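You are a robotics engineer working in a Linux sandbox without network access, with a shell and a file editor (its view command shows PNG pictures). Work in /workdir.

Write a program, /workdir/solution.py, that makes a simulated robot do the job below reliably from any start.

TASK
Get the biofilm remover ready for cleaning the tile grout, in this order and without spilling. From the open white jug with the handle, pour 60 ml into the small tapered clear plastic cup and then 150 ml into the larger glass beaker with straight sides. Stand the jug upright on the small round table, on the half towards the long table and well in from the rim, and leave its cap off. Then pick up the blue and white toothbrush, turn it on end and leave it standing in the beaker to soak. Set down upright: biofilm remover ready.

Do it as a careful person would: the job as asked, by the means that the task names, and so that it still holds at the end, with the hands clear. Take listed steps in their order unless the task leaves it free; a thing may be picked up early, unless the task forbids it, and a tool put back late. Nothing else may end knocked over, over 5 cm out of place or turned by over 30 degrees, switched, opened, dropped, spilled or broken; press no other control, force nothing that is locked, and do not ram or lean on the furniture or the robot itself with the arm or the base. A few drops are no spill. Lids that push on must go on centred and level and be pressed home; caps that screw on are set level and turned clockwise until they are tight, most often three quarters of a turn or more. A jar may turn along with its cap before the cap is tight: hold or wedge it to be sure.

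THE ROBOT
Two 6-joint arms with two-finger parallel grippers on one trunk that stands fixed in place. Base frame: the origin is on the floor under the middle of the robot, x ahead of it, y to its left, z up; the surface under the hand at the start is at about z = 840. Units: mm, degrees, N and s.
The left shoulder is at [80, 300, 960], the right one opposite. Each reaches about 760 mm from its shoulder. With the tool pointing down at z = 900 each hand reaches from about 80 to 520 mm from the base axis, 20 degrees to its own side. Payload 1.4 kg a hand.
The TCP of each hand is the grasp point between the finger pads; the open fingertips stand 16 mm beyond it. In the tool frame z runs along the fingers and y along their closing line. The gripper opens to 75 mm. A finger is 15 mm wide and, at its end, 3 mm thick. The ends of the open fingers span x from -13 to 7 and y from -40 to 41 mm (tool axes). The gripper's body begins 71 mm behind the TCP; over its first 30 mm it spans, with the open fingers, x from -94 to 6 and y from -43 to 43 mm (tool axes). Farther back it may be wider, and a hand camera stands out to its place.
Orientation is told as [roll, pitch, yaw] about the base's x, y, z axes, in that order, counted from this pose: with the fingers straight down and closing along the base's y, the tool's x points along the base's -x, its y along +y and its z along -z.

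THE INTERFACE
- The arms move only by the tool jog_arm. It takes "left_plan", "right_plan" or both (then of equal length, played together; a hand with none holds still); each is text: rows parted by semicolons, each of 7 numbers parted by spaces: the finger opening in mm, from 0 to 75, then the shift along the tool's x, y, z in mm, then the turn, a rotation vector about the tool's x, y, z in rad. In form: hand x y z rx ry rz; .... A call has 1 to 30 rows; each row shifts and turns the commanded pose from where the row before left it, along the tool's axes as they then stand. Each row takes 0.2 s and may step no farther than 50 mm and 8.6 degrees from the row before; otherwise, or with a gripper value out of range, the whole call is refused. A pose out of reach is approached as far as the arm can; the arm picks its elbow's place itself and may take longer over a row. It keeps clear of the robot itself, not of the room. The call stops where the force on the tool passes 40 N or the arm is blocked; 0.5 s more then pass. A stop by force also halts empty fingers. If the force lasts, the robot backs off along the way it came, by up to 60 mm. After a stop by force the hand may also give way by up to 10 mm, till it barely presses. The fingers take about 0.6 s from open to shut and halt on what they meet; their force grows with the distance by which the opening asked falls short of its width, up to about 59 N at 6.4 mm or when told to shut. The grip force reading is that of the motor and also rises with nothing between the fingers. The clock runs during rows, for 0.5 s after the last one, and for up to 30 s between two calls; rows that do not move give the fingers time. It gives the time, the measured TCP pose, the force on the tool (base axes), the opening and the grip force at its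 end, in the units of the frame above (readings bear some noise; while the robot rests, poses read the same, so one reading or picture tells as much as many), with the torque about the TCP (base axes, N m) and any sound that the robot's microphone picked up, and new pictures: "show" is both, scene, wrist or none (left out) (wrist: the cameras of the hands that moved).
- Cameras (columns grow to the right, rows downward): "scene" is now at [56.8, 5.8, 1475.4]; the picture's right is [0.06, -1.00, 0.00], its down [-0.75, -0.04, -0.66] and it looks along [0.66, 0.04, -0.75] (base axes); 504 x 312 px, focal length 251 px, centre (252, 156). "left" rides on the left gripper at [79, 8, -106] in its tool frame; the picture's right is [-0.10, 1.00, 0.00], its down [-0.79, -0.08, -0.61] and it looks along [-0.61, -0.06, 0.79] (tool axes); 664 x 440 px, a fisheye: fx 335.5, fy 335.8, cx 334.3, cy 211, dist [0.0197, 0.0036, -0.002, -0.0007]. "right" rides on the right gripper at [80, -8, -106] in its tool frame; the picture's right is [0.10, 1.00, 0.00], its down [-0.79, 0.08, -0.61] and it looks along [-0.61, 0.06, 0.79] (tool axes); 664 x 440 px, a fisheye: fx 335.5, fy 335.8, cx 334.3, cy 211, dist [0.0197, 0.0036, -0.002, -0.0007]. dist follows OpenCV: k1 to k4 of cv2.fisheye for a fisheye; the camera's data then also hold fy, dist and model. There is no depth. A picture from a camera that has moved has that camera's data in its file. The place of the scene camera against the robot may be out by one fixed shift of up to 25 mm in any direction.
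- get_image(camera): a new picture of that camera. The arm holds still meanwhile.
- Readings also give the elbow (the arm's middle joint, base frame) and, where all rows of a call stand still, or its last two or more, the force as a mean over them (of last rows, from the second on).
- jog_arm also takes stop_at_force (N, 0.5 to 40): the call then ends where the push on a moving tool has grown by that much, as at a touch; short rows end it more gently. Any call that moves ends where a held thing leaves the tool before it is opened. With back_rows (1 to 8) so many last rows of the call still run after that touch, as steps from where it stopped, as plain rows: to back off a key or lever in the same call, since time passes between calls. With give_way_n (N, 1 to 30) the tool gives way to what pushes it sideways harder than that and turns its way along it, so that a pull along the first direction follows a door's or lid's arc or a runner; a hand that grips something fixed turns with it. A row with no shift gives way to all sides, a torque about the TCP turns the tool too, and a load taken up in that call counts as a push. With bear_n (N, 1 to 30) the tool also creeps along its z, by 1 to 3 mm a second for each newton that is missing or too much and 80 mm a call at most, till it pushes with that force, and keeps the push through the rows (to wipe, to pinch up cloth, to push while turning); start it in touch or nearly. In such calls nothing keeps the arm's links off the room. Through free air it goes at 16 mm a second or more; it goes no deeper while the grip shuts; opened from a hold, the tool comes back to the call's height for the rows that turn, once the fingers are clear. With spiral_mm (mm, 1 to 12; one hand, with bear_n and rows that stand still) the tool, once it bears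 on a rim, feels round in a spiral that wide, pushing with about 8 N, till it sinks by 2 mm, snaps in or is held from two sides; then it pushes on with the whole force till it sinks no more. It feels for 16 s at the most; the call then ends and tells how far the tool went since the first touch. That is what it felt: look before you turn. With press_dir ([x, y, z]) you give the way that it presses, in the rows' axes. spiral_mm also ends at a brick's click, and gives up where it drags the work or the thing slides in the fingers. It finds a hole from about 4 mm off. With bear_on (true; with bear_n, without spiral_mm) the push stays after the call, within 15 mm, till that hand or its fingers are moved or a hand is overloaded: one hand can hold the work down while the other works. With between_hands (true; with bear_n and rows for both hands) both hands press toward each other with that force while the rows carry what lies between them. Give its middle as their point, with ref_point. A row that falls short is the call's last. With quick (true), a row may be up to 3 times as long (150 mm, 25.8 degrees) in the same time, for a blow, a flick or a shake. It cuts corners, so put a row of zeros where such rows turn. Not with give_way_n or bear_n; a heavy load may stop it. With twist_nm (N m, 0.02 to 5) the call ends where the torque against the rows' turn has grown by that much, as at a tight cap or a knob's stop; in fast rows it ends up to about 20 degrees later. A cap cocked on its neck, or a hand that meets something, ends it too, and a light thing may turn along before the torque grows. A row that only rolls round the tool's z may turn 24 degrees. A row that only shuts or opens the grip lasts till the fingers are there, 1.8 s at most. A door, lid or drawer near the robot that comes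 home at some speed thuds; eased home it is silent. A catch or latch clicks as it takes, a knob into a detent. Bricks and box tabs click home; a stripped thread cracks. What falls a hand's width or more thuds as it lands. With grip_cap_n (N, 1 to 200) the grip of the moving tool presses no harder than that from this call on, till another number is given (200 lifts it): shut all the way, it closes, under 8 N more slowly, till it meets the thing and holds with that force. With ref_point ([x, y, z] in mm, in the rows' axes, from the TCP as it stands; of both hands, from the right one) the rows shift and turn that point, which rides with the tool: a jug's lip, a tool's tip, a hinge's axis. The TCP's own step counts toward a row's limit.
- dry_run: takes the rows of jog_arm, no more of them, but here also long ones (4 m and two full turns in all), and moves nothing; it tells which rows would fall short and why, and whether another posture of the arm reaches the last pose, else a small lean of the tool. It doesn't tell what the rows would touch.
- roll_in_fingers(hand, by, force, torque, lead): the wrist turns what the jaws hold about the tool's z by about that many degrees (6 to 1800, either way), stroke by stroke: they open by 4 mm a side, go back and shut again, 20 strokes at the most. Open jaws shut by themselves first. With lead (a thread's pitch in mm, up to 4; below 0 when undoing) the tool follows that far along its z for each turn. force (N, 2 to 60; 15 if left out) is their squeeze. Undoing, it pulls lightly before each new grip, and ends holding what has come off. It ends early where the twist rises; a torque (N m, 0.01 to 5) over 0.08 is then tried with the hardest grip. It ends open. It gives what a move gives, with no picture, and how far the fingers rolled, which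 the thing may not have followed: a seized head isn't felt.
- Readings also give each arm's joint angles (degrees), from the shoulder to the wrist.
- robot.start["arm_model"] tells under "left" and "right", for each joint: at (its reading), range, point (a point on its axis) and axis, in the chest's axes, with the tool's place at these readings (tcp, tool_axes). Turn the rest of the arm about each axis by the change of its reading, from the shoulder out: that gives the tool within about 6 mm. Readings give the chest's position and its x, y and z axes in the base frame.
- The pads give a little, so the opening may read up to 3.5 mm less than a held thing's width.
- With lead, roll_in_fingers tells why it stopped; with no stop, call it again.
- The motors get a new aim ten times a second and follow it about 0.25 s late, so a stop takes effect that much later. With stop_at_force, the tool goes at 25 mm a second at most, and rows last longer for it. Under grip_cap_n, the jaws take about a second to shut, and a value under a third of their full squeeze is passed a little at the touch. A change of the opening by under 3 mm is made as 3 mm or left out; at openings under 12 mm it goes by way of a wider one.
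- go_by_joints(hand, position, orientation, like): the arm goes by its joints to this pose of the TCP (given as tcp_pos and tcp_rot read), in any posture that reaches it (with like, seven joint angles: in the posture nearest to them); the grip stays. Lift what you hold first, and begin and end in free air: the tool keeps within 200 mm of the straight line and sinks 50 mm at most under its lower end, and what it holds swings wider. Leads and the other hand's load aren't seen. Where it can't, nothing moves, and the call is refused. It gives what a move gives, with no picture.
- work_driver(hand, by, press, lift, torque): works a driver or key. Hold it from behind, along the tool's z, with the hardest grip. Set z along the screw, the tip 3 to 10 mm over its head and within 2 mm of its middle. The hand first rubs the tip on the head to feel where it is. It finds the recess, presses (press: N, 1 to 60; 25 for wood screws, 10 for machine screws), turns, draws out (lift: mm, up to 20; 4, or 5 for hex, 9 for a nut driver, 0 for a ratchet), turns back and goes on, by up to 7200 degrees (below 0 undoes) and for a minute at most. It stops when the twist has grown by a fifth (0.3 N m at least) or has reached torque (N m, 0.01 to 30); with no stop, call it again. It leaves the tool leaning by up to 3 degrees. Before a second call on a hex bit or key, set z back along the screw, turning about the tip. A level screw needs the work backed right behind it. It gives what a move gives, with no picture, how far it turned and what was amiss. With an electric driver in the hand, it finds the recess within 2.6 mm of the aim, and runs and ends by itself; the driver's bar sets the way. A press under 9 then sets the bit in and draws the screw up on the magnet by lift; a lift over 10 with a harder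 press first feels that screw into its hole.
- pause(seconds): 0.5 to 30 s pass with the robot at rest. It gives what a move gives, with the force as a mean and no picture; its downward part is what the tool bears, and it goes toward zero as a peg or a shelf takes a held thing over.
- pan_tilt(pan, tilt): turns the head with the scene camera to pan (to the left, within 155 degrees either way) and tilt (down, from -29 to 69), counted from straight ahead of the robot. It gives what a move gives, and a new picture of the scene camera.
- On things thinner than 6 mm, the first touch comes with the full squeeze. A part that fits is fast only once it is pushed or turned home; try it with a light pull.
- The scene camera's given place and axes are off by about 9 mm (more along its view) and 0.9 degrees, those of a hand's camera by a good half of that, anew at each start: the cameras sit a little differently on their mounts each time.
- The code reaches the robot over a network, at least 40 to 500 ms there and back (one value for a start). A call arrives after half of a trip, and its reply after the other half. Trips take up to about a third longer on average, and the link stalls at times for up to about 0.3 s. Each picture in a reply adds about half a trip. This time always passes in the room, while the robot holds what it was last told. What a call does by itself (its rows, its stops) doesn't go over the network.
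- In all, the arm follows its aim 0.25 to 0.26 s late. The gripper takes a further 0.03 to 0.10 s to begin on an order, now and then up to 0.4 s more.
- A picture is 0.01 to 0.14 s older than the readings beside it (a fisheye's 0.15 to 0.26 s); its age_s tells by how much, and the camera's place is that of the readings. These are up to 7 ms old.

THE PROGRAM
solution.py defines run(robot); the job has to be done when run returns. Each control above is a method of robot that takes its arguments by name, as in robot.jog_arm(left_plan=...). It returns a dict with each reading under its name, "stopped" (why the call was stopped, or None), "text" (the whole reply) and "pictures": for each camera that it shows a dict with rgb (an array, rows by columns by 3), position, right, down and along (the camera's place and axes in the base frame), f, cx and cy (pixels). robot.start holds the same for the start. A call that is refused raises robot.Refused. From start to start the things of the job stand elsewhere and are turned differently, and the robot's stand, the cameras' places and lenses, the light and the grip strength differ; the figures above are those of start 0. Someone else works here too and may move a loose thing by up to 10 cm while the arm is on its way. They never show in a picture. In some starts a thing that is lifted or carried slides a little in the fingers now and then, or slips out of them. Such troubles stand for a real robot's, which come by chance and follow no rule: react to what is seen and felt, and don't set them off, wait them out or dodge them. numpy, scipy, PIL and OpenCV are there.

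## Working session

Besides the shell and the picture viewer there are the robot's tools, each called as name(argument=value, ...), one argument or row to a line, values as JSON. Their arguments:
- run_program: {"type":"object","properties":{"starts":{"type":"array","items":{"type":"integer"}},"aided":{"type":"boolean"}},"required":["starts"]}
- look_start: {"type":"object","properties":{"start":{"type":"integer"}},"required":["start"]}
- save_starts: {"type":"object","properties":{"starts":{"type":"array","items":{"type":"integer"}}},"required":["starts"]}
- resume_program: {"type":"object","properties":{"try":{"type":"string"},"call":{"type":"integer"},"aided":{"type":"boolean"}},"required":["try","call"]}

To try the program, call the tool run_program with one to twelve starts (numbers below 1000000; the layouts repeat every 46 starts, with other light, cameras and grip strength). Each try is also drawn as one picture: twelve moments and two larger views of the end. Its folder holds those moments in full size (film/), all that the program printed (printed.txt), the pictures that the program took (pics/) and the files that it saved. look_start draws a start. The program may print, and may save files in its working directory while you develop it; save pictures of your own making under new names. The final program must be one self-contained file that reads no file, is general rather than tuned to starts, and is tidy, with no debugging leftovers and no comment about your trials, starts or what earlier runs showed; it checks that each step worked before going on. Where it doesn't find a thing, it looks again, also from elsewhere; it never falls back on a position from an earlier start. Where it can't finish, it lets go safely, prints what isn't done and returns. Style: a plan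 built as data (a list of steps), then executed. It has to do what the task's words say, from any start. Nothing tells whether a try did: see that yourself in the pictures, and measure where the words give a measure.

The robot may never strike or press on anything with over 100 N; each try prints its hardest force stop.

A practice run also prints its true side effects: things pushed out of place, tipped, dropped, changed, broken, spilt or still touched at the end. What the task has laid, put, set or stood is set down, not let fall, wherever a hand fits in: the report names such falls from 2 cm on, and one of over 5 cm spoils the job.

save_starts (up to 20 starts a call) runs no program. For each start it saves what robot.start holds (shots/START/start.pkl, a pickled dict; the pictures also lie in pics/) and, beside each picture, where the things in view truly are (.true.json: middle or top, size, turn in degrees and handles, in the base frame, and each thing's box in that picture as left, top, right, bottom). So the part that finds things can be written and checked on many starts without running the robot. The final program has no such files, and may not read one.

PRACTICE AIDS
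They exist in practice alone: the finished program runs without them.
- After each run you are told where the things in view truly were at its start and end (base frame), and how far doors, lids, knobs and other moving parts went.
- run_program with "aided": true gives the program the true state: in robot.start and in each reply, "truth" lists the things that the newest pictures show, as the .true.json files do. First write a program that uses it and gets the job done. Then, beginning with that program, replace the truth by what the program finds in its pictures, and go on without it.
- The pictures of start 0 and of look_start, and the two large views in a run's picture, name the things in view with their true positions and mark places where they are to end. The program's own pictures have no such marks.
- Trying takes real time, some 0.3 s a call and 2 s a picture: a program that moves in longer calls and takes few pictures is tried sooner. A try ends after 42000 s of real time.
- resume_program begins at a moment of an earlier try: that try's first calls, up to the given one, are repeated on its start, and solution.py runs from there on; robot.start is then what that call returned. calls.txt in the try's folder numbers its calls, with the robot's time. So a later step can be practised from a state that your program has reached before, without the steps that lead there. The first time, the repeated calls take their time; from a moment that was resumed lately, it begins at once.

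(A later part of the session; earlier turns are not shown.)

View /workdir/dev/g.png

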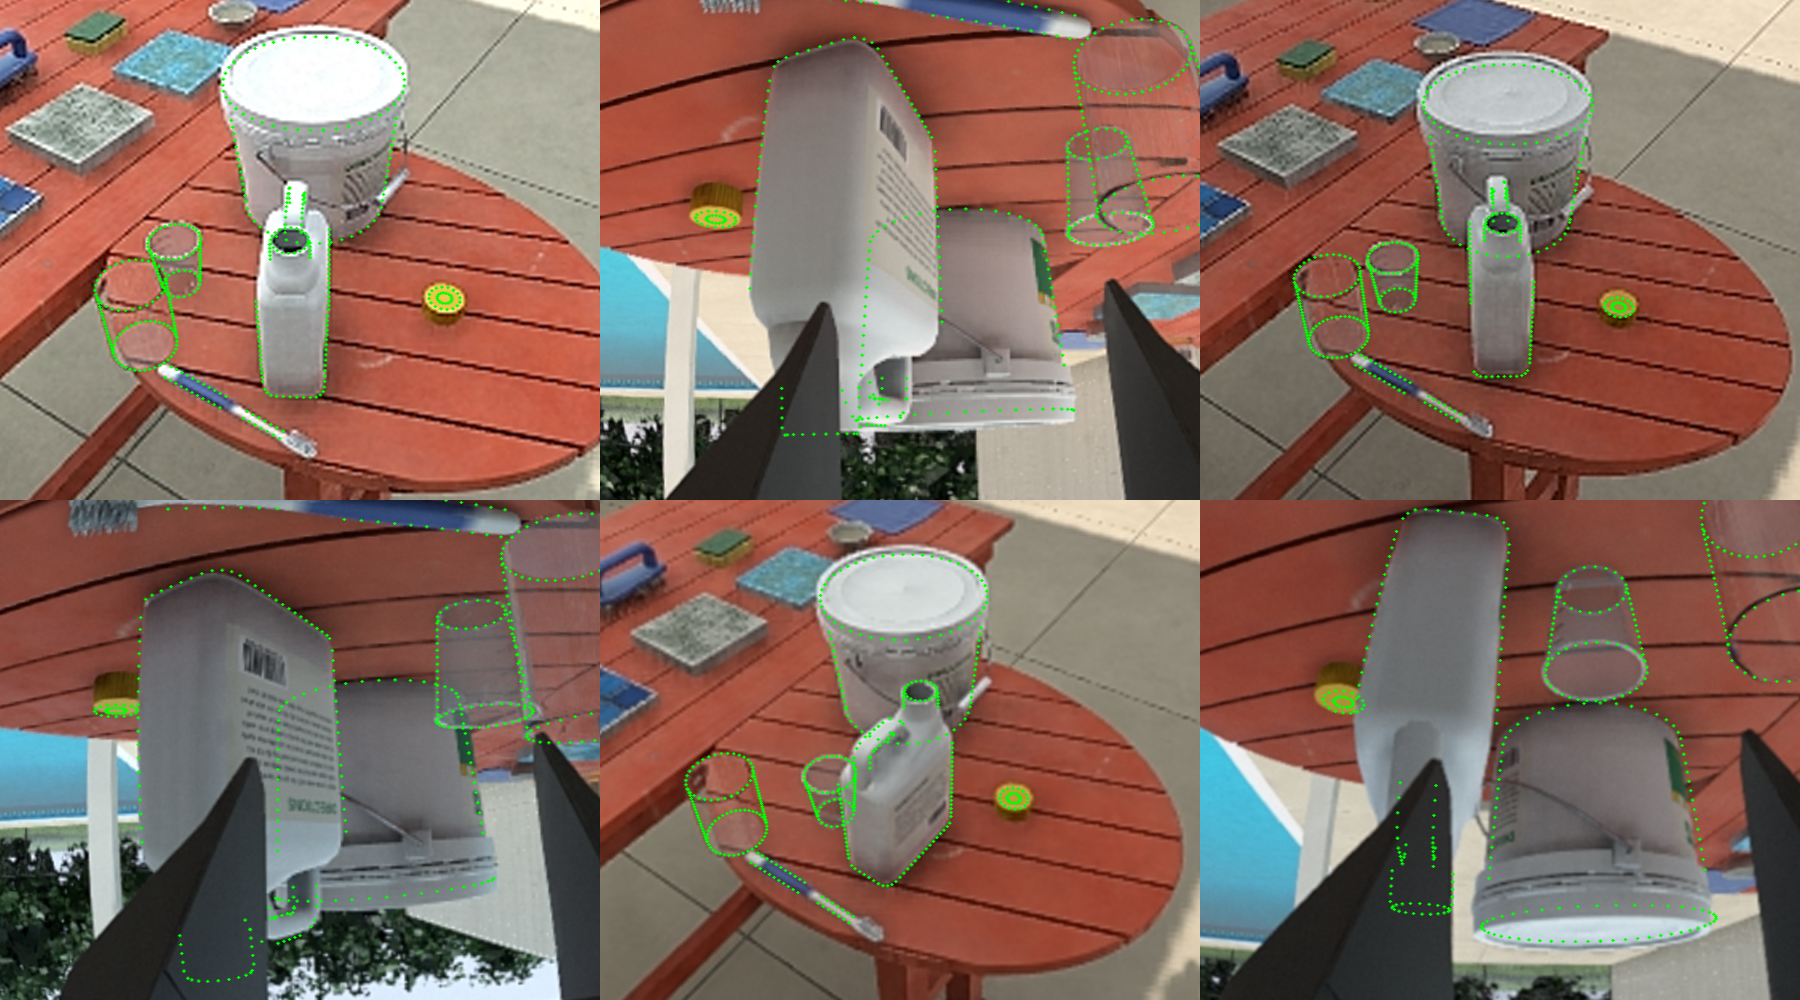

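```bash
cd /workdir; wc -l src/*.py dev/*.py; cat src/a_kin.py src/b_geo.py
```

```text
   135 src/a_kin.py
    98 src/b_geo.py
   205 src/c_vis.py
   256 src/d_things.py
    38 src/d_x_gauge.py
   327 src/e_plan.py
   150 src/f_arm.py
   338 src/g_job.py
    19 dev/aid1.py
    22 dev/cam.py
     9 dev/crop.py
    22 dev/e1.py
    28 dev/e10.py
    36 dev/e11.py
    15 dev/e12.py
    51 dev/e13.py
    20 dev/e2.py
    19 dev/e3.py
    29 dev/e4.py
    27 dev/e5.py
    27 dev/e6.py
    27 dev/e7.py
    22 dev/e8.py
    19 dev/e9.py
    19 dev/env.py
     9 dev/grid.py
    34 dev/held.py
    62 dev/hooks.py
    42 dev/kin.py
     8 dev/lay.py
   129 dev/lib.py
    11 dev/lv.py
     8 dev/lw.py
    12 dev/lz.py
    49 dev/mock.py
    63 dev/mock2.py
    10 dev/mont.py
     9 dev/pics.py
    30 dev/plan1.py
    30 dev/plan2.py
    20 dev/plan3.py
    31 dev/plan4.py
    15 dev/plan5.py
    19 dev/plan6.py
    34 dev/pourx.py
    37 dev/rec.py
    23 dev/replay.py
    13 dev/summ.py
     9 dev/t.py
    28 dev/t_cal.py
    15 dev/t_find.py
    16 dev/t_find2.py
     7 dev/t_scene.py
    23 dev/x1.py
  2754 total
"""Doses the biofilm remover into the cup and the beaker, stands the jug back and puts the toothbrush in to soak.

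Lengths are in mm, angles in degrees, poses are (position, rotation matrix) in the robot's base frame.
"""
import math

import cv2
import numpy as np
from scipy.optimize import least_squares
from scipy.spatial import cKDTree
from scipy.spatial.transform import Rotation


class Trouble(Exception):
    """A step could not be done."""


# ---------------------------------------------------------------- kinematics

TABLE = 840.0
UP = np.array([0.0, 0.0, 1.0])
FINGERS_DOWN = np.diag([-1.0, 1.0, -1.0])
ARM_BASE = {'left': np.array([60.0, 300.0, 960.0]), 'right': np.array([60.0, -300.0, 960.0])}
SHOULDER, UPPER_ARM, FOREARM, ELBOW_OFFSET, WRIST = 20.0, 264.0, 252.2, 13.77, 74.0
WRIST_TO_TCP = np.array([44.0, 0.0, 166.3])
JOINT_LOW = np.array([-148.0, -88.0, 15.0, -88.0, -88.0, -118.0])
JOINT_HIGH = np.array([148.0, 118.0, 175.0, 88.0, 88.0, 118.0])
STIFFNESS = np.array([80.0, 80.0, 80.0, 10.0, 10.0, 10.0])
CAMERA_ON_TOOL = {'left': np.array([79.0, 8.0, -106.0]), 'right': np.array([80.0, -8.0, -106.0])}


def rx(angle):
    c, s = math.cos(math.radians(angle)), math.sin(math.radians(angle))
    return np.array([[1, 0, 0], [0, c, -s], [0, s, c]])


def ry(angle):
    c, s = math.cos(math.radians(angle)), math.sin(math.radians(angle))
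    return np.array([[c, 0, s], [0, 1, 0], [-s, 0, c]])


def rz(angle):
    c, s = math.cos(math.radians(angle)), math.sin(math.radians(angle))
    return np.array([[c, -s, 0], [s, c, 0], [0, 0, 1]])


def turn(vector):
    return Rotation.from_rotvec(np.radians(vector)).as_matrix()


def turn_of(matrix):
    return np.degrees(Rotation.from_matrix(matrix).as_rotvec())


def wrap(angle):
    return (angle + 180.0) % 360.0 - 180.0


def bearing(vector):
    return math.degrees(math.atan2(vector[1], vector[0]))


def towards(azimuth):
    return rz(azimuth)[:, 0]


def on_table(xy, height=0.0):
    return np.array([xy[0], xy[1], TABLE + height])


def aim(azimuth, dip):
    """Tool rotation with the fingers along an azimuth, dipped below level, closing horizontally."""
    return rz(azimuth) @ ry(dip - 90) @ FINGERS_DOWN


def compose(a, b):
    return a[0] + a[1] @ b[0], a[1] @ b[1]


def invert(a):
    return -a[1].T @ a[0], a[1].T


def place(pose, points):
    return pose[0] + np.asarray(points, float) @ pose[1].T


def blend(a, b, share):
    return a[0] + share * (b[0] - a[0]), a[1] @ turn(share * turn_of(a[1].T @ b[1]))


def chain(hand, q):
    """Tool pose, and a point on each joint's axis with its direction."""
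    yaw = rz(q[0])
    shoulder = ARM_BASE[hand] + SHOULDER * yaw[:, 0]
    elbow = shoulder + UPPER_ARM * (yaw @ ry(q[1]))[:, 2]
    wrist = elbow + FOREARM * (yaw @ ry(q[1] + q[2] - ELBOW_OFFSET))[:, 2]
    link = yaw @ ry(q[1] + q[2] + q[3])
    centre = wrist + WRIST * link[:, 2]
    rot = link @ rx(q[4]) @ rz(q[5])
    points = np.array([ARM_BASE[hand], shoulder, elbow, wrist, centre, centre])
    axes = np.array([UP, yaw[:, 1], yaw[:, 1], yaw[:, 1], link[:, 0], rot[:, 2]])
    return (centre + rot @ WRIST_TO_TCP, rot), points, axes


def joints(hand, pose):
    """Joint angles for a tool pose, and the reach that is left to spare."""
    centre = pose[0] - pose[1] @ WRIST_TO_TCP - ARM_BASE[hand]
    yaw = bearing(centre)
    m = rz(-yaw) @ pose[1]
    slope = math.degrees(math.atan2(m[0, 2], m[2, 2]))
    slope += 360 * (slope < -60)
    out = math.hypot(centre[0], centre[1]) - SHOULDER - WRIST * math.sin(math.radians(slope))
    high = centre[2] - WRIST * math.cos(math.radians(slope))
    span = math.hypot(out, high)
    bend = math.acos(min(1.0, max(-1.0, (span ** 2 - UPPER_ARM ** 2 - FOREARM ** 2) / (2 * UPPER_ARM * FOREARM))))
    lean = math.degrees(math.atan2(out, high)
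                        - math.atan2(FOREARM * math.sin(bend), UPPER_ARM + FOREARM * math.cos(bend)))
    elbow = math.degrees(bend) + ELBOW_OFFSET
    swing = math.degrees(math.asin(min(1.0, max(-1.0, -m[1, 2]))))
    roll = math.degrees(math.atan2(m[1, 0], m[1, 1]))
    return np.array([yaw, lean, elbow, slope - lean - elbow, swing, roll]), UPPER_ARM + FOREARM - span


def ease(hand, pose):
    """How far a pose lies within the arm's limits: in mm of reach, a degree of a joint counting as 2 mm."""
    q, spare = joints(hand, pose)
    return min(spare, 2 * np.min(JOINT_HIGH - q), 2 * np.min(np.delete(q - JOINT_LOW, 2)))


def give(hand, q, centre_of_mass):
    """Degrees by which each joint yields to one newton hanging at a point of the tool."""
    pose, points, axes = chain(hand, q)
    torque = np.sum(axes * np.cross(place(pose, centre_of_mass) - points, -UP), axis=1) / 1000
    return np.degrees(torque / STIFFNESS)


# ---------------------------------------------------------------- shapes

def block(x, y, z, step=16.0):
    axes = [np.linspace(a, b, int(abs(b - a) / step) + 2) for a, b in (x, y, z)]
    return np.stack(np.meshgrid(*axes), -1).reshape(-1, 3)


def ring(radius, z, x=0.0, count=16):
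    angle = (np.arange(count) + 0.5) * 2 * np.pi / count
    return np.c_[x + radius * np.cos(angle), radius * np.sin(angle), np.full(count, float(z))]


def rounded(back, front, half, corner, z):
    """Outline of a rectangle with round corners."""
    points = ring(corner, z)
    points[:, 0] += np.where(points[:, 0] > 0, front - corner, back + corner)
    points[:, 1] += np.sign(points[:, 1]) * (half - corner)
    return points


# The small table's frame lies in the middle of its oval top, with x towards the long table.
OVAL = np.array([345.0, 250.0])
LONG_TABLE_EDGE = 260.0


def inside(table, points):
    """About how far points lie within the small table's rim."""
    local = place(invert(table), points)[..., :2]
    size = np.linalg.norm(local / OVAL, axis=-1) + 1e-9
    return (1 - size) * size / (np.linalg.norm(local / OVAL ** 2, axis=-1) + 1e-12)


# The jug's frame stands in the middle of its foot, with x towards the spout.
NECK = np.array([42.0, 0.0, 196.0])
NECK_RADIUS = 17.5
JUG_CLOUD = np.vstack([rounded(-63.5, 63.5, 32, 14, z) for z in np.linspace(0, 135, 10)]
                      + [block((-32, 32), (y, y), (0, 135)) for y in (-32, 32)]
                      + [ring(r, z, NECK[0]) for r, z in ((23, 160), (NECK_RADIUS, 175), (NECK_RADIUS, 196))]
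                      + [block((-60, 12), (-8, 8), (150, 190))])
JUG_MASS_CENTRE = np.array([0.0, 0.0, 55.0])
JUG_FOOT = rounded(-63.5, 63.5, 32, 14, 0.0)
JUG_FOOT = np.vstack([JUG_FOOT, block((-32, 32), (-32, 32), (0, 0), 21)])
BRUSH_CLOUD = np.c_[np.linspace(-95, 95, 12), np.zeros(12), np.full(12, 5.0)]
HAND_BODY = np.vstack([block((-94, 7), (-52, 52), (-101, -71), 24), block((-78, -10), (-34, 34), (-240, -101), 24),
                       block((7, 60), (-12, 12), (-118, -98), 24), block((60, 100), (-22, 22), (-126, -90), 24)])
WIDE_OPEN, NECK_OPENING, BRUSH_OPENING = 75.0, 52.0, 38.0


def hand_cloud(opening):
    """Points on the fingers, the gripper's body and its camera, in the tool's frame."""
    fingers = [[x, side * (opening / 2 + 3 + 19 * t), 16 - 87 * t] for t in np.linspace(0, 1, 7)
               for x in np.linspace(-13 - 81 * t, 7, 6) for side in (-1, 1)]
    return np.vstack([fingers, HAND_BODY])


HAND_CLOUD = hand_cloud(64.0)


def arm_cloud(hand, pose):
    """Points on the hand and around the forearm."""
    _, points, _ = chain(hand, joints(hand, pose)[0])
    line = np.vstack([np.linspace(points[2], points[3], 10), np.linspace(points[3], points[4], 3)])
    return np.vstack([place(pose, HAND_CLOUD)] + [line + 38 * way for way in np.r_[np.eye(3), -np.eye(3)]])


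def headroom(points, posts, side, floor=0.0):
    """Least height of the points over the table and over the posts (x, y, radius, height) that they come near."""
    below = np.full(len(points), floor)
    for x, y, radius, height in posts:
        near = (points[:, 0] - x) ** 2 + (points[:, 1] - y) ** 2 < (radius + side) ** 2
        below[near] = np.maximum(below[near], height)
    return np.min(points[:, 2] - TABLE - below)


def room(points, posts):
    """Least distance of the points from the posts, sideways or above."""
    posts = np.reshape(posts, (-1, 4))
    beside = np.hypot(points[:, :1] - posts[:, 0], points[:, 1:2] - posts[:, 1]) - posts[:, 2]
    return np.min(np.maximum(beside, points[:, 2:] - TABLE - posts[:, 3]), initial=300.0)


def shifted(pose, by):
    return pose[0] + by, pose[1]


def backed(pose, distance):
    return shifted(pose, -distance * pose[1][:, 2])


def heading_of(pose):
    return bearing(pose[1][:, 0])


def radial(point):
    """Azimuth of a point as seen from the right shoulder."""
    return bearing(point[:2] - ARM_BASE['right'][:2])
```

```bash
cd /workdir; cat src/c_vis.py src/d_things.py src/d_x_gauge.py
```

```text
# ---------------------------------------------------------------- pictures

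PLANK, PLANK_SKEW = 75.3, 19.0


def blur(image, sigma):
    return cv2.GaussianBlur(image, (0, 0), sigma)


def unit(vectors):
    return vectors / (np.linalg.norm(vectors, axis=-1, keepdims=True) + 1e-9)


def lookup(image, uv):
    """Image values at pixel positions of any shape; zero outside the picture."""
    flat = uv.reshape(-1, 2).astype(np.float32)
    rows = np.zeros(((len(flat) // 1024 + 1) * 1024, 2), np.float32)
    rows[:len(flat)] = flat
    values = cv2.remap(image, rows.reshape(-1, 1024, 2), None, cv2.INTER_LINEAR)
    return values.reshape(len(rows), -1)[:len(flat)].reshape(uv.shape[:-1] + image.shape[2:])


class View:
    """A picture with its camera. `pose` starts as the robot reports it and can be corrected from what is seen."""

    def __init__(self, picture, pivot=None):
        self.rgb = np.asarray(picture['rgb'], np.float32)
        axes = np.array([picture['right'], picture['down'], picture['along']], float).T
        self.pose = self.reported = (np.array(picture['position'], float), Rotation.from_matrix(axes).as_matrix())
        self.pivot = self.pose[0] if pivot is None else pivot
        self.focal = np.array([picture['f'], picture.get('fy', picture['f'])])
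        self.centre = np.array([picture['cx'], picture['cy']]) - 0.5
        self.lens = picture.get('dist') if picture.get('model') == 'fisheye' else None
        self.open = np.ones(self.rgb.shape[:2], np.float32)
        self.fields = {}

    def bend(self, angle):
        k, square = self.lens, angle * angle
        return angle * (1 + square * (k[0] + square * (k[1] + square * (k[2] + square * k[3]))))

    def pixels(self, local):
        """Pixel positions of points given in the camera's frame."""
        if self.lens is None:
            scale = 1 / np.maximum(local[..., 2:], 1.0)
        else:
            off = np.hypot(local[..., :1], local[..., 1:2]) + 1e-6
            scale = self.bend(np.minimum(np.arctan2(off, local[..., 2:]), 1.5)) / off
        return self.centre + self.focal * scale * local[..., :2]

    def project(self, points):
        return self.pixels((points - self.pose[0]) @ self.pose[1])

    def rays(self, uv):
        """Directions, in the camera's frame, of pixel positions."""
        flat = (uv - self.centre) / self.focal
        off = np.linalg.norm(flat, axis=-1, keepdims=True) + 1e-9
        angle = np.arctan(off) if self.lens is None else off
        for _ in range(0 if self.lens is None else 3):
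            angle = angle * off / self.bend(angle)
        return np.concatenate([flat / off * np.sin(angle), np.cos(angle)], -1)

    def ground(self, uv, height=0.0):
        """Where the rays through pixels meet a level plane; very far away for those that do not."""
        rays = self.rays(uv) @ self.pose[1].T
        return self.pose[0] + rays * (self.pose[0][2] - TABLE - height) / np.maximum(-rays[..., 2:], 1e-3)

    def field(self, name):
        if name not in self.fields:
            self.fields[name] = getattr(self, 'make_' + name)().astype(np.float32)
        return self.fields[name]

    def make_red(self):
        r, g, _ = cv2.split(blur(self.rgb, 0.7))
        return np.clip(((r - g) / (r + g + 12) - 0.12) / 0.16, 0, 1)

    def make_blue(self):
        r, g, b = cv2.split(blur(self.rgb, 0.6))
        return np.clip((b - np.maximum(r, g)) / (b + r + 12) / 0.14, 0, 1)

    def make_yellow(self):
        r, g, b = cv2.split(blur(self.rgb, 0.6))
        return np.clip(((g - b) / (g + b + 12) - 0.22) / 0.15, 0, 1) * (r > g)

    def make_green(self):
        r, g, b = cv2.split(blur(self.rgb, 0.6))
        return np.clip(((g - np.maximum(r, b)) / (g + r + 12) - 0.04) / 0.08, 0, 1)

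    def make_pale(self):
        r, g, b = cv2.split(blur(self.rgb, 0.6))
        high, low = np.maximum(np.maximum(r, g), b), np.minimum(np.minimum(r, g), b)
        return np.clip((0.24 - (high - low) / (high + low + 12)) / 0.12, 0, 1) * np.clip(high / 25 - 1, 0, 1)

    def make_light(self):
        return np.log(self.rgb + 14)

    def make_edges(self):
        """Edge strength against the surroundings, with its direction as a doubled angle."""
        smooth = blur(self.field('light'), 0.7)
        gx, gy = (cv2.Scharr(smooth, -1, *order) / 32 for order in ((1, 0), (0, 1)))
        xx, yy, xy = ((a * b).mean(2) for a, b in ((gx, gx), (gy, gy), (gx, gy)))
        level = np.maximum(blur(xx + yy, 2.0) * 1.5, xx + yy) + 0.014 ** 2
        return np.dstack([xx - yy, 2 * xy]) / level[..., None] * self.open[..., None]

    def edges(self, sigma):
        if sigma not in self.fields:
            self.fields[sigma] = blur(self.field('edges'), sigma) * math.hypot(1.2, sigma) / 1.2
        return self.fields[sigma]

    def cover(self, hand, opening):
        """Blinds the parts of a hand's picture that show its own gripper."""
        side = 1 if hand == 'left' else -1
        axes = np.array([[-0.10 * side, 1.0, 0.0], [-0.79, -0.08 * side, -0.61], [-0.61, -0.06 * side, 0.79]]).T
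        inner = opening / 2 - 2
        parts = [block((-94, 10), (-66, 66), (-72, -66), 12)]
        parts += [np.array([[x, way * (inner + y), z] for x, y, z in
                            ((9, 0, 18), (-15, 0, 18), (9, 7, 18), (9, 0, -70), (9, 30, -70), (-94, 0, -70),
                             (-94, 30, -70))]) for way in (-1, 1)]
        for part in parts:
            hull = cv2.convexHull(self.pixels((part - CAMERA_ON_TOOL[hand]) @ axes).astype(np.int32))
            cv2.fillConvexPoly(self.open, hull, 0.0)
        self.open = cv2.erode(self.open, np.ones((5, 5), np.uint8))


def refine(score, start, spread, rounds=8, count=160):
    """Climbs to the nearest peak of a score that takes many parameter sets at once."""
    random = np.random.default_rng(0)
    middle, shape = np.array(start, float), np.diag(np.square(np.array(spread, float)))
    for _ in range(rounds):
        tries = middle + random.standard_normal((count, len(middle))) @ np.linalg.cholesky(shape).T
        best = tries[np.argsort(-score(tries))[:count // 8]]
        shape = 0.25 * shape + 0.75 * (best - middle).T @ (best - middle) / len(best)
        middle = best.mean(0)
    return middle, float(score(middle[None])[0])


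def plank_marks(view):
    """Pixels on the dark gaps between red planks, and pixels a little further along each gap."""
    smooth = blur(view.field('light')[..., 0], 1.1)
    xx, yy, xy = (cv2.Sobel(smooth, -1, *order) / 4 for order in ((2, 0), (0, 2), (1, 1)))
    depth = (xx + yy) / 2 + np.hypot((xx - yy) / 2, xy)
    v, u = np.nonzero((depth > 0.018) & (view.open > 0))
    angle = 0.5 * np.arctan2(2 * xy[v, u], xx[v, u] - yy[v, u])
    uv, across = np.c_[u, v].astype(float), np.c_[np.cos(angle), np.sin(angle)]
    before, here, after = (lookup(depth, uv + k * across) for k in (-1, 0, 1))
    sides = [lookup(view.field('red'), uv + k * across) for k in (-5, 5)]
    keep = (here > before) & (here >= after) & (np.minimum(*sides) > 0.8)
    uv += across * np.clip(0.5 * (before - after) / (before - 2 * here + after - 1e-9), -1, 1)[:, None]
    return uv[keep], (uv + 2 * across[:, ::-1] * [1, -1])[keep]


def plank_heading(view, table):
    """Azimuth of the small table's planks, from a camera whose pose is about right."""
    points = view.ground(plank_marks(view)[0])
    points = points[inside(table, points) > 10][:, :2]
    azimuths = bearing(table[1][:, 0]) + PLANK_SKEW + np.arange(-25, 25, 0.2)
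    across = points @ np.array([np.sin(np.radians(azimuths)), -np.cos(np.radians(azimuths))])
    strength = [np.abs(np.exp(2j * np.pi * across / (PLANK * k)).sum(0)) for k in np.arange(0.94, 1.07, 0.01)]
    return float(azimuths[np.max(strength, axis=0).argmax()])


def level_by_planks(view, table, doubt):
    """Corrects a camera's turn and height so that the planks lie flat, evenly spaced and along their heading.

    `doubt` is how far, in degrees, the pose may be out. Returns how well the planks tell the pose (0 = not at all).
    """
    marks = [view.rays(uv) @ view.pose[1].T for uv in plank_marks(view)]
    eye, high = view.pose[0], view.pose[0][2] - TABLE
    along, across = (table[1] @ rz(PLANK_SKEW)).T[:2]
    spots = [ray * high / np.maximum(-ray[:, 2:], 1e-3) for ray in marks]
    keep = ((marks[0][:, 2] < -0.17) & (inside(table, eye + spots[0]) > -40)
            & (np.abs(unit(spots[1] - spots[0]) @ along) > 0.92))
    rays = marks[0][keep]
    if len(rays) < 60:
        return 0.0
    rays = rays[np.linspace(0, len(rays) - 1, min(len(rays), 240)).astype(int)]
    limits = np.array([doubt, doubt, doubt, 3.0 + doubt])

    def phases(sets):
        turned = np.einsum('nij,mj->nmi', turn(sets[:, :3]), rays)
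        return (turned @ across) * (high + sets[:, 3:4]) / np.maximum(-turned[..., 2], 0.05) * 2 * np.pi / PLANK

    def score(sets):
        return np.abs(np.exp(1j * phases(sets)).mean(1)) - 0.01 * np.square(sets / limits).sum(1)

    sets = np.random.default_rng(0).standard_normal((2500, 4)) * limits
    best = max((refine(score, start, limits / 3, 6, 80) for start in sets[np.argsort(-score(sets))[:4]]),
               key=lambda found: found[1])[0]
    reach = high / -(rays @ turn(best[:3]).T)[:, 2]
    pixel = np.maximum(reach / view.focal[0] * np.hypot(1, reach / high * np.abs(rays @ across)), 0.5)

    def misses(p):
        return np.angle(np.exp(1j * (phases(p[None])[0] - p[4]))) * PLANK / (2 * np.pi) / pixel

    start = np.r_[best, np.angle(np.exp(1j * phases(best[None])).mean())]
    for scale in (3.0, 1.0):
        start = least_squares(lambda p: np.r_[misses(p), p[:4] / limits * 2], start, loss='cauchy', f_scale=scale).x
    good = np.abs(misses(start)) < 1.5
    lines = np.round((phases(start[None])[0] - start[4])[good] / (2 * np.pi))
    if good.mean() < 0.5 or np.linalg.norm(start[:3]) > 3 * doubt or np.sum(np.unique(lines, return_counts=True)[1] >= 8) < 3:
        return 0.0
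    swung = view.pivot + turn(start[:3]) @ (eye - view.pivot)
    view.pose = (np.r_[swung[:2], eye[2] + start[3]], turn(start[:3]) @ view.pose[1])
    return float(good.mean())


# ---------------------------------------------------------------- the things and how they look

def tube(path, radius, step=7.0):
    """Samples (point, direction, radius) along a line of points."""
    path, samples = np.array(path, float), []
    for a, b in zip(path, path[1:]):
        count = max(1, round(np.linalg.norm(b - a) / step))
        samples += [np.r_[a + (b - a) * (k + 0.5) / count, unit(b - a), radius] for k in range(count)]
    return np.array(samples)


def loop(points, step=7.0):
    """Samples (point, direction) round a closed line."""
    return tube(np.vstack([points, points[:1]]), 0.0, step)[:, :6]


def flanks(samples, eye):
    """The two edges that a tube shows to an eye, as samples and their outward normals."""
    normals = unit(np.cross(samples[:, 3:6], samples[:, :3] - eye))
    normals = np.vstack([normals, -normals])
    samples = np.vstack([samples, samples])
    return np.hstack([samples[:, :3] + normals * samples[:, 6:], samples[:, 3:6]]), normals


def cone_sides(eye, x, low, high, step=7.0):
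    """The two side edges of an upright round thing between two (radius, z)."""
    off = eye[:2] - [x, 0]
    slope = (high[0] - low[0]) / (high[1] - low[1])
    spread = math.degrees(math.acos(np.clip((low[0] + slope * (eye[2] - low[1])) / np.linalg.norm(off), -1, 1)))
    ways = [towards(bearing(off) + side * spread) for side in (-1, 1)]
    return np.vstack([tube([r * way + [x, 0, z] for r, z in (low, high)], 0.0, step) for way in ways])[:, :6]


def facing(samples, eye):
    """Those samples of an anticlockwise level loop that are on the near side."""
    return samples[np.sum(np.cross(samples[:, 3:6], UP) * (eye - samples[:, :3]), axis=1) > 0]


class Thing:
    """A shape: its edges and colour marks as an eye sees them, and the posts (x, radius, height) that bound it."""
    round, posts, sure = True, (), 0.3

    def outline(self, eye):
        return np.zeros((0, 6))

    def marks(self, eye):
        return []


class Vessel(Thing):
    """A clear round vessel; its rim and foot both show all round."""

    def __init__(self, foot, rim, height, wall, floor):
        self.foot, self.radius, self.height, self.wall, self.floor = foot, rim, height, wall, floor
        self.rim, self.base = loop(ring(rim, height, count=32)), loop(ring(foot, 1.0, count=20))
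        self.posts = [(0, rim + 1.5, height)]

    def outline(self, eye):
        sides = cone_sides(eye, 0, (self.foot, 2), (self.radius - 0.8, self.height - 2), 4.5)
        return np.vstack([self.rim, self.base, sides])

    def marks(self, eye):
        return [('red', np.vstack([ring(self.foot / 2, 0, count=4), [[0, 0, self.height / 3]]]), -0.15)]

    def inner(self, z):
        return self.foot + (self.radius - 0.8 - self.foot) * z / self.height - self.wall

    def volume(self, z):
        low, high = self.inner(self.floor), self.inner(z)
        return np.pi * (z - self.floor) * (low * low + low * high + high * high) / 3000


class Pail(Thing):
    posts = [(0, 108, 186)]
    lid, base = loop(ring(106, 179, count=48), 14), loop(ring(90, 1, count=40), 14)

    def outline(self, eye):
        top = self.lid if eye[2] > 200 else facing(self.lid, eye)
        return np.vstack([top, facing(self.base, eye), cone_sides(eye, 0, (90, 4), (100, 140), 10)])

    def marks(self, eye):
        return [('pale', np.vstack([ring(90, 175), ring(80, 110), ring(75, 15)]), 0.3)]


class Cap(Thing):
    posts = [(0, 22, 22)]

    def marks(self, eye):
        return [('yellow', np.vstack([ring(17, 21), ring(8, 21)]), 0.7), ('yellow', ring(32, 16), -0.7)]


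class Jug(Thing):
    round, posts = False, [(-34, 37, 190), (0, 34, 190), (34, 37, 196)]
    corners = [(tube([(49.5 * a, 18 * b, 6), (49.5 * a, 18 * b, 132)], 14), a, b) for a in (-1, 1) for b in (-1, 1)]
    base = loop(rounded(-62.5, 62.5, 31, 13, 1.0))
    mouth = loop(ring(NECK_RADIUS - 1, 196, NECK[0], 20))
    handle = tube([(6, 0, 168), (-2, 0, 180), (-8, 0, 183), (-40, 0, 183), (-50, 0, 177), (-52, 0, 158)], 7.5, 6)

    def outline(self, eye):
        parts = [facing(self.base, eye), flanks(self.handle, eye)[0],
                 self.mouth if eye[2] > 200 else facing(self.mouth, eye),
                 cone_sides(eye, NECK[0], (NECK_RADIUS, 173), (NECK_RADIUS, 195), 4.5)]
        for samples, a, b in self.corners:
            edges, normals = flanks(samples, eye)
            parts.append(edges[(normals[:, 0] * a >= 0) & (normals[:, 1] * b > 0)])
        return np.vstack(parts)

    def marks(self, eye):
        body = np.vstack([rounded(-57, 57, 26, 10, z)[::2] for z in (12, 70, 135)] + [ring(9, 182, NECK[0], 6)])
        side = 32 * np.sign(eye[1])
        label = [('green', block((-45, 45), (side, side), (35, 60), 30), 0.1 * np.sign(side))]
        return [('red', body, -0.5), ('pale', body, 0.25)] + (label if abs(eye[1]) > 32 + 0.3 * abs(eye[0]) else [])


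class Brush(Thing):
    """The toothbrush's frame lies on the table under its middle, with x towards the head."""
    round, posts = False, [(x, 11, 17) for x in range(-85, 86, 17)]
    shaft = np.vstack([tube([(-88, 0, 4.5), (-10, 0, 4.5)], 6.3), tube([(10, 0, 3.5), (60, 0, 3.5)], 3.8)])

    def outline(self, eye):
        return flanks(self.shaft, eye)[0]

    def marks(self, eye):
        def line(a, b):
            return block((a, b), (0, 0), (7, 7), 4)[::4]

        white = np.vstack([line(-92, -76), line(3, 19)])
        return [('blue', line(-71, -2), 0.6), ('blue', white, -0.3), ('red', line(25, 90), -0.3),
                ('blue', block((-60, -10), (-17, 17), (2, 2), 40), -0.4)]


THINGS = {'pail': Pail(), 'jug': Jug(), 'beaker': Vessel(34.5, 35.5, 95.0, 1.5, 2.0),
          'cup': Vessel(22.0, 29.5, 68.0, 0.8, 1.5), 'brush': Brush(), 'cap': Cap()}


def posts_of(name, pose):
    return [(*place(pose, [x, 0, 0])[:2], radius, height) for x, radius, height in THINGS[name].posts]


# ---------------------------------------------------------------- finding things

def likeness(view, thing, positions, rotations, sigma, alike=False):
    """How well a picture shows a thing in each of many poses; `alike` if the poses differ only a little."""
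    eyes = np.einsum('nji,nj->ni', rotations, view.pose[0] - positions)
    sides = np.zeros(len(eyes)) if alike else np.round(np.arctan2(eyes[:, 1], eyes[:, 0]) * 5)
    origins, axes = (positions - view.pose[0]) @ view.pose[1], rotations.transpose(0, 2, 1) @ view.pose[1]
    origins, axes, scores = origins.astype(np.float32), axes.astype(np.float32), np.zeros(len(eyes))
    for side in np.unique(sides):
        chosen = np.nonzero(sides == side)[0]
        eye = np.median(eyes[chosen], axis=0)
        outline, marks = thing.outline(eye).astype(np.float32), thing.marks(eye)
        for part in np.array_split(chosen, len(chosen) // 3000 + 1):
            if len(outline):
                points = origins[part, None] + outline[:, :3] @ axes[part]
                uv = view.pixels(points)
                way = unit(view.pixels(points + outline[:, 3:] @ axes[part]) - uv)
                edges = lookup(view.edges(sigma), uv)
                scores[part] += np.mean(edges[..., 0] * (way[..., 1] ** 2 - way[..., 0] ** 2)
                                        - edges[..., 1] * 2 * way[..., 0] * way[..., 1], axis=1)
            for colour, points, weight in marks:
                uv = view.pixels(origins[part, None] + points.astype(np.float32) @ axes[part])
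                scores[part] += weight * np.mean(lookup(view.field(colour), uv) * lookup(view.open, uv), axis=1)
    return scores


def standing(sets):
    """Poses on the table from rows of x, y and heading."""
    return np.c_[sets[:, :2], np.full(len(sets), TABLE)], turn(sets[:, 2:3] * UP)


def sharpness(view, position, step):
    """The blur of the edges, in pixels, that suits a search in steps of so many mm."""
    pixels = 0.45 * step * view.focal[0] / np.linalg.norm(position - view.pose[0])
    return min((1.0, 1.5, 2.2, 3.2, 4.5), key=lambda sigma: abs(sigma - pixels))


def search(views, thing, spots, headings, step):
    """The pose on the table, from among spots and headings, that the pictures show best, and its score."""
    middle = on_table(spots.mean(0))

    def score(sets, step, alike=False):
        total = 0.0
        for view in views:
            if thing.round:
                off = view.pose[0][:2] - sets[:, :2]
                sets = np.c_[sets[:, :2], np.degrees(np.arctan2(off[:, 1], off[:, 0]))]
            total = total + likeness(view, thing, *standing(sets), sharpness(view, middle, step), alike)
        return total / len(views)

    sets = np.vstack([np.c_[spots[:, :2], np.full(len(spots), heading)] for heading in headings])
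    scores, found = score(sets, step), []
    for _ in range(5):
        best = sets[np.argmax(scores)]
        scores[(np.hypot(*(sets - best)[:, :2].T) < 2.5 * step) & (np.abs(wrap(sets[:, 2] - best[2])) < 35)] = -9
        best = refine(lambda s: score(s, step, True), best, (step / 2, step / 2, 6), 3, 80)[0]
        found.append(refine(lambda s: score(s, 0, True), best, (step / 4, step / 4, 3), 5, 80))
    best, value = max(found, key=lambda one: one[1])
    return (on_table(best), rz(best[2])), value


def locate(view, thing, pose, reach, lean=1.5):
    """The pose near a given one that one picture shows best, and its score. The thing may be shifted every way."""
    middle = place(pose, [0, 0, thing.posts[0][2] / 2])
    sight = unit(middle - view.pose[0])
    aside = unit(np.cross(UP, sight))
    axes = np.array([aside, np.cross(sight, aside), sight])

    def poses(sets):
        leaning = turn(sets[:, 3:] * [1, 1, not thing.round])
        return middle + sets[:, :3] @ axes + leaning @ (pose[0] - middle), leaning @ pose[1]

    def score(sets, step):
        strange = np.square(sets / [reach, reach, reach, 2 * lean, 2 * lean, 4 * lean]).sum(1)
        return likeness(view, thing, *poses(sets), sharpness(view, middle, step), True) - 0.012 * strange

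    step = reach / 7
    sets = np.vstack([block((-reach, reach), (-reach, reach), (deep, deep), step)[::2] for deep in (-reach / 2, 0, reach / 2)])
    sets = np.c_[sets, 0 * sets]
    scores, found = score(sets, step), []
    for _ in range(4):
        best = sets[np.argmax(scores)]
        scores[np.hypot(*(sets - best)[:, :2].T) < 2.5 * step] = -9
        best = refine(lambda s: score(s, step, ), best, (step / 2, step / 2, reach / 3, lean, lean, 2 * lean), 3, 120)[0]
        found.append(refine(lambda s: score(s, 0), best, (step / 3, step / 3, reach / 5, lean / 2, lean / 2, lean), 6, 120))
    best, value = max(found, key=lambda one: one[1])
    positions, rotations = poses(best[None])
    return (positions[0], rotations[0]), value


def find_table(view):
    """The small table's pose from the scene camera: a red oval that runs into the long table at one end."""
    red = blur(view.field('red'), 1.5)
    rim = ring(1.0, 0.0, count=48) * np.r_[OVAL, 0]
    free = rim[rim[:, 0] < 0.4 * OVAL[0]]
    outward = unit(free / np.r_[OVAL, 1] ** 2)
    beyond = block((LONG_TABLE_EDGE + 100, LONG_TABLE_EDGE + 400), (0, 500), (0, 0), 150)

    def score(sets, band):
        positions, rotations = standing(sets)

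        def redness(points):
            return lookup(red, view.project(positions[:, None] + points @ rotations.transpose(0, 2, 1))).mean(1)

        return (redness(free - band * outward) - redness(free + band * outward - 22 * UP)
                + 0.3 * redness(0.6 * rim) + 0.3 * redness(beyond))

    sets = block((350, 1100), (-700, 500), (0, 0), 35)[::2]
    sets = np.vstack([sets + [0, 0, heading] for heading in range(0, 360, 20)])
    best = refine(lambda s: score(s, 25), sets[np.argmax(score(sets, 35))], (25, 25, 12))[0]
    table = (on_table(best), rz(best[2]))
    table = (table[0], rz(plank_heading(view, table) - PLANK_SKEW))
    level_by_planks(view, table, 1.2)
    best, value = refine(lambda s: score(np.c_[s, np.full(len(s), bearing(table[1][:, 0]))], 9), best[:2], (15, 15))
    return (on_table(best), table[1]), value


# ---------------------------------------------------------------- watching a vessel fill

class Gauge:
    """Compares pictures of a vessel from a resting camera, each sampled on an upright plane through the vessel."""

    def __init__(self, view, vessel, pose):
        self.vessel, self.fix = vessel, compose(invert(view.reported), view.pose)
        eye = place(invert(pose), view.pose[0])
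        step = 0.8 * np.linalg.norm(eye) / view.focal[0]
        aside = unit(np.cross(UP, eye))
        below = vessel.radius * eye[2] / (np.linalg.norm(eye[:2]) - vessel.radius) + 8
        across, high = np.meshgrid(np.arange(-vessel.radius - 12, vessel.radius + 12, step),
                                   np.arange(-below, vessel.height + 5, step))
        grid = across[..., None] * aside + high[..., None] * UP
        self.grid = place(pose, grid)
        rays = unit(grid - eye)
        along = grid[..., None, :] + np.arange(-60, 60, 0.5)[:, None] * rays[..., None, :]
        within = ((np.hypot(along[..., 0], along[..., 1]) < vessel.inner(along[..., 2]) - 1.5)
                  & (along[..., 2] > vessel.floor))
        self.lowest = np.where(within, along[..., 2], np.inf).min(-1)
        self.highest = np.where(within, along[..., 2], -np.inf).max(-1)
        self.first = self.last = self.patch(view)

    def patch(self, view):
        view.pose = compose(view.reported, self.fix)
        return lookup(blur(view.field('light'), 0.6), view.project(self.grid))

    def stir(self, view):
        """The share of the vessel's floor that has changed since the last picture."""
        patch = self.patch(view)
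        old, new = (blur(p, 0.8) - blur(p, 7) for p in (self.last, patch))
        self.last = patch
        change = np.abs(new - old).mean(2)
        slope = np.hypot(*np.gradient(old.mean(2)))
        moved = change > 3.2 * np.median(change) + 0.6 * cv2.dilate(slope, np.ones((3, 3))) + 0.004
        return float(moved[self.lowest < self.vessel.floor + 5].mean())
```

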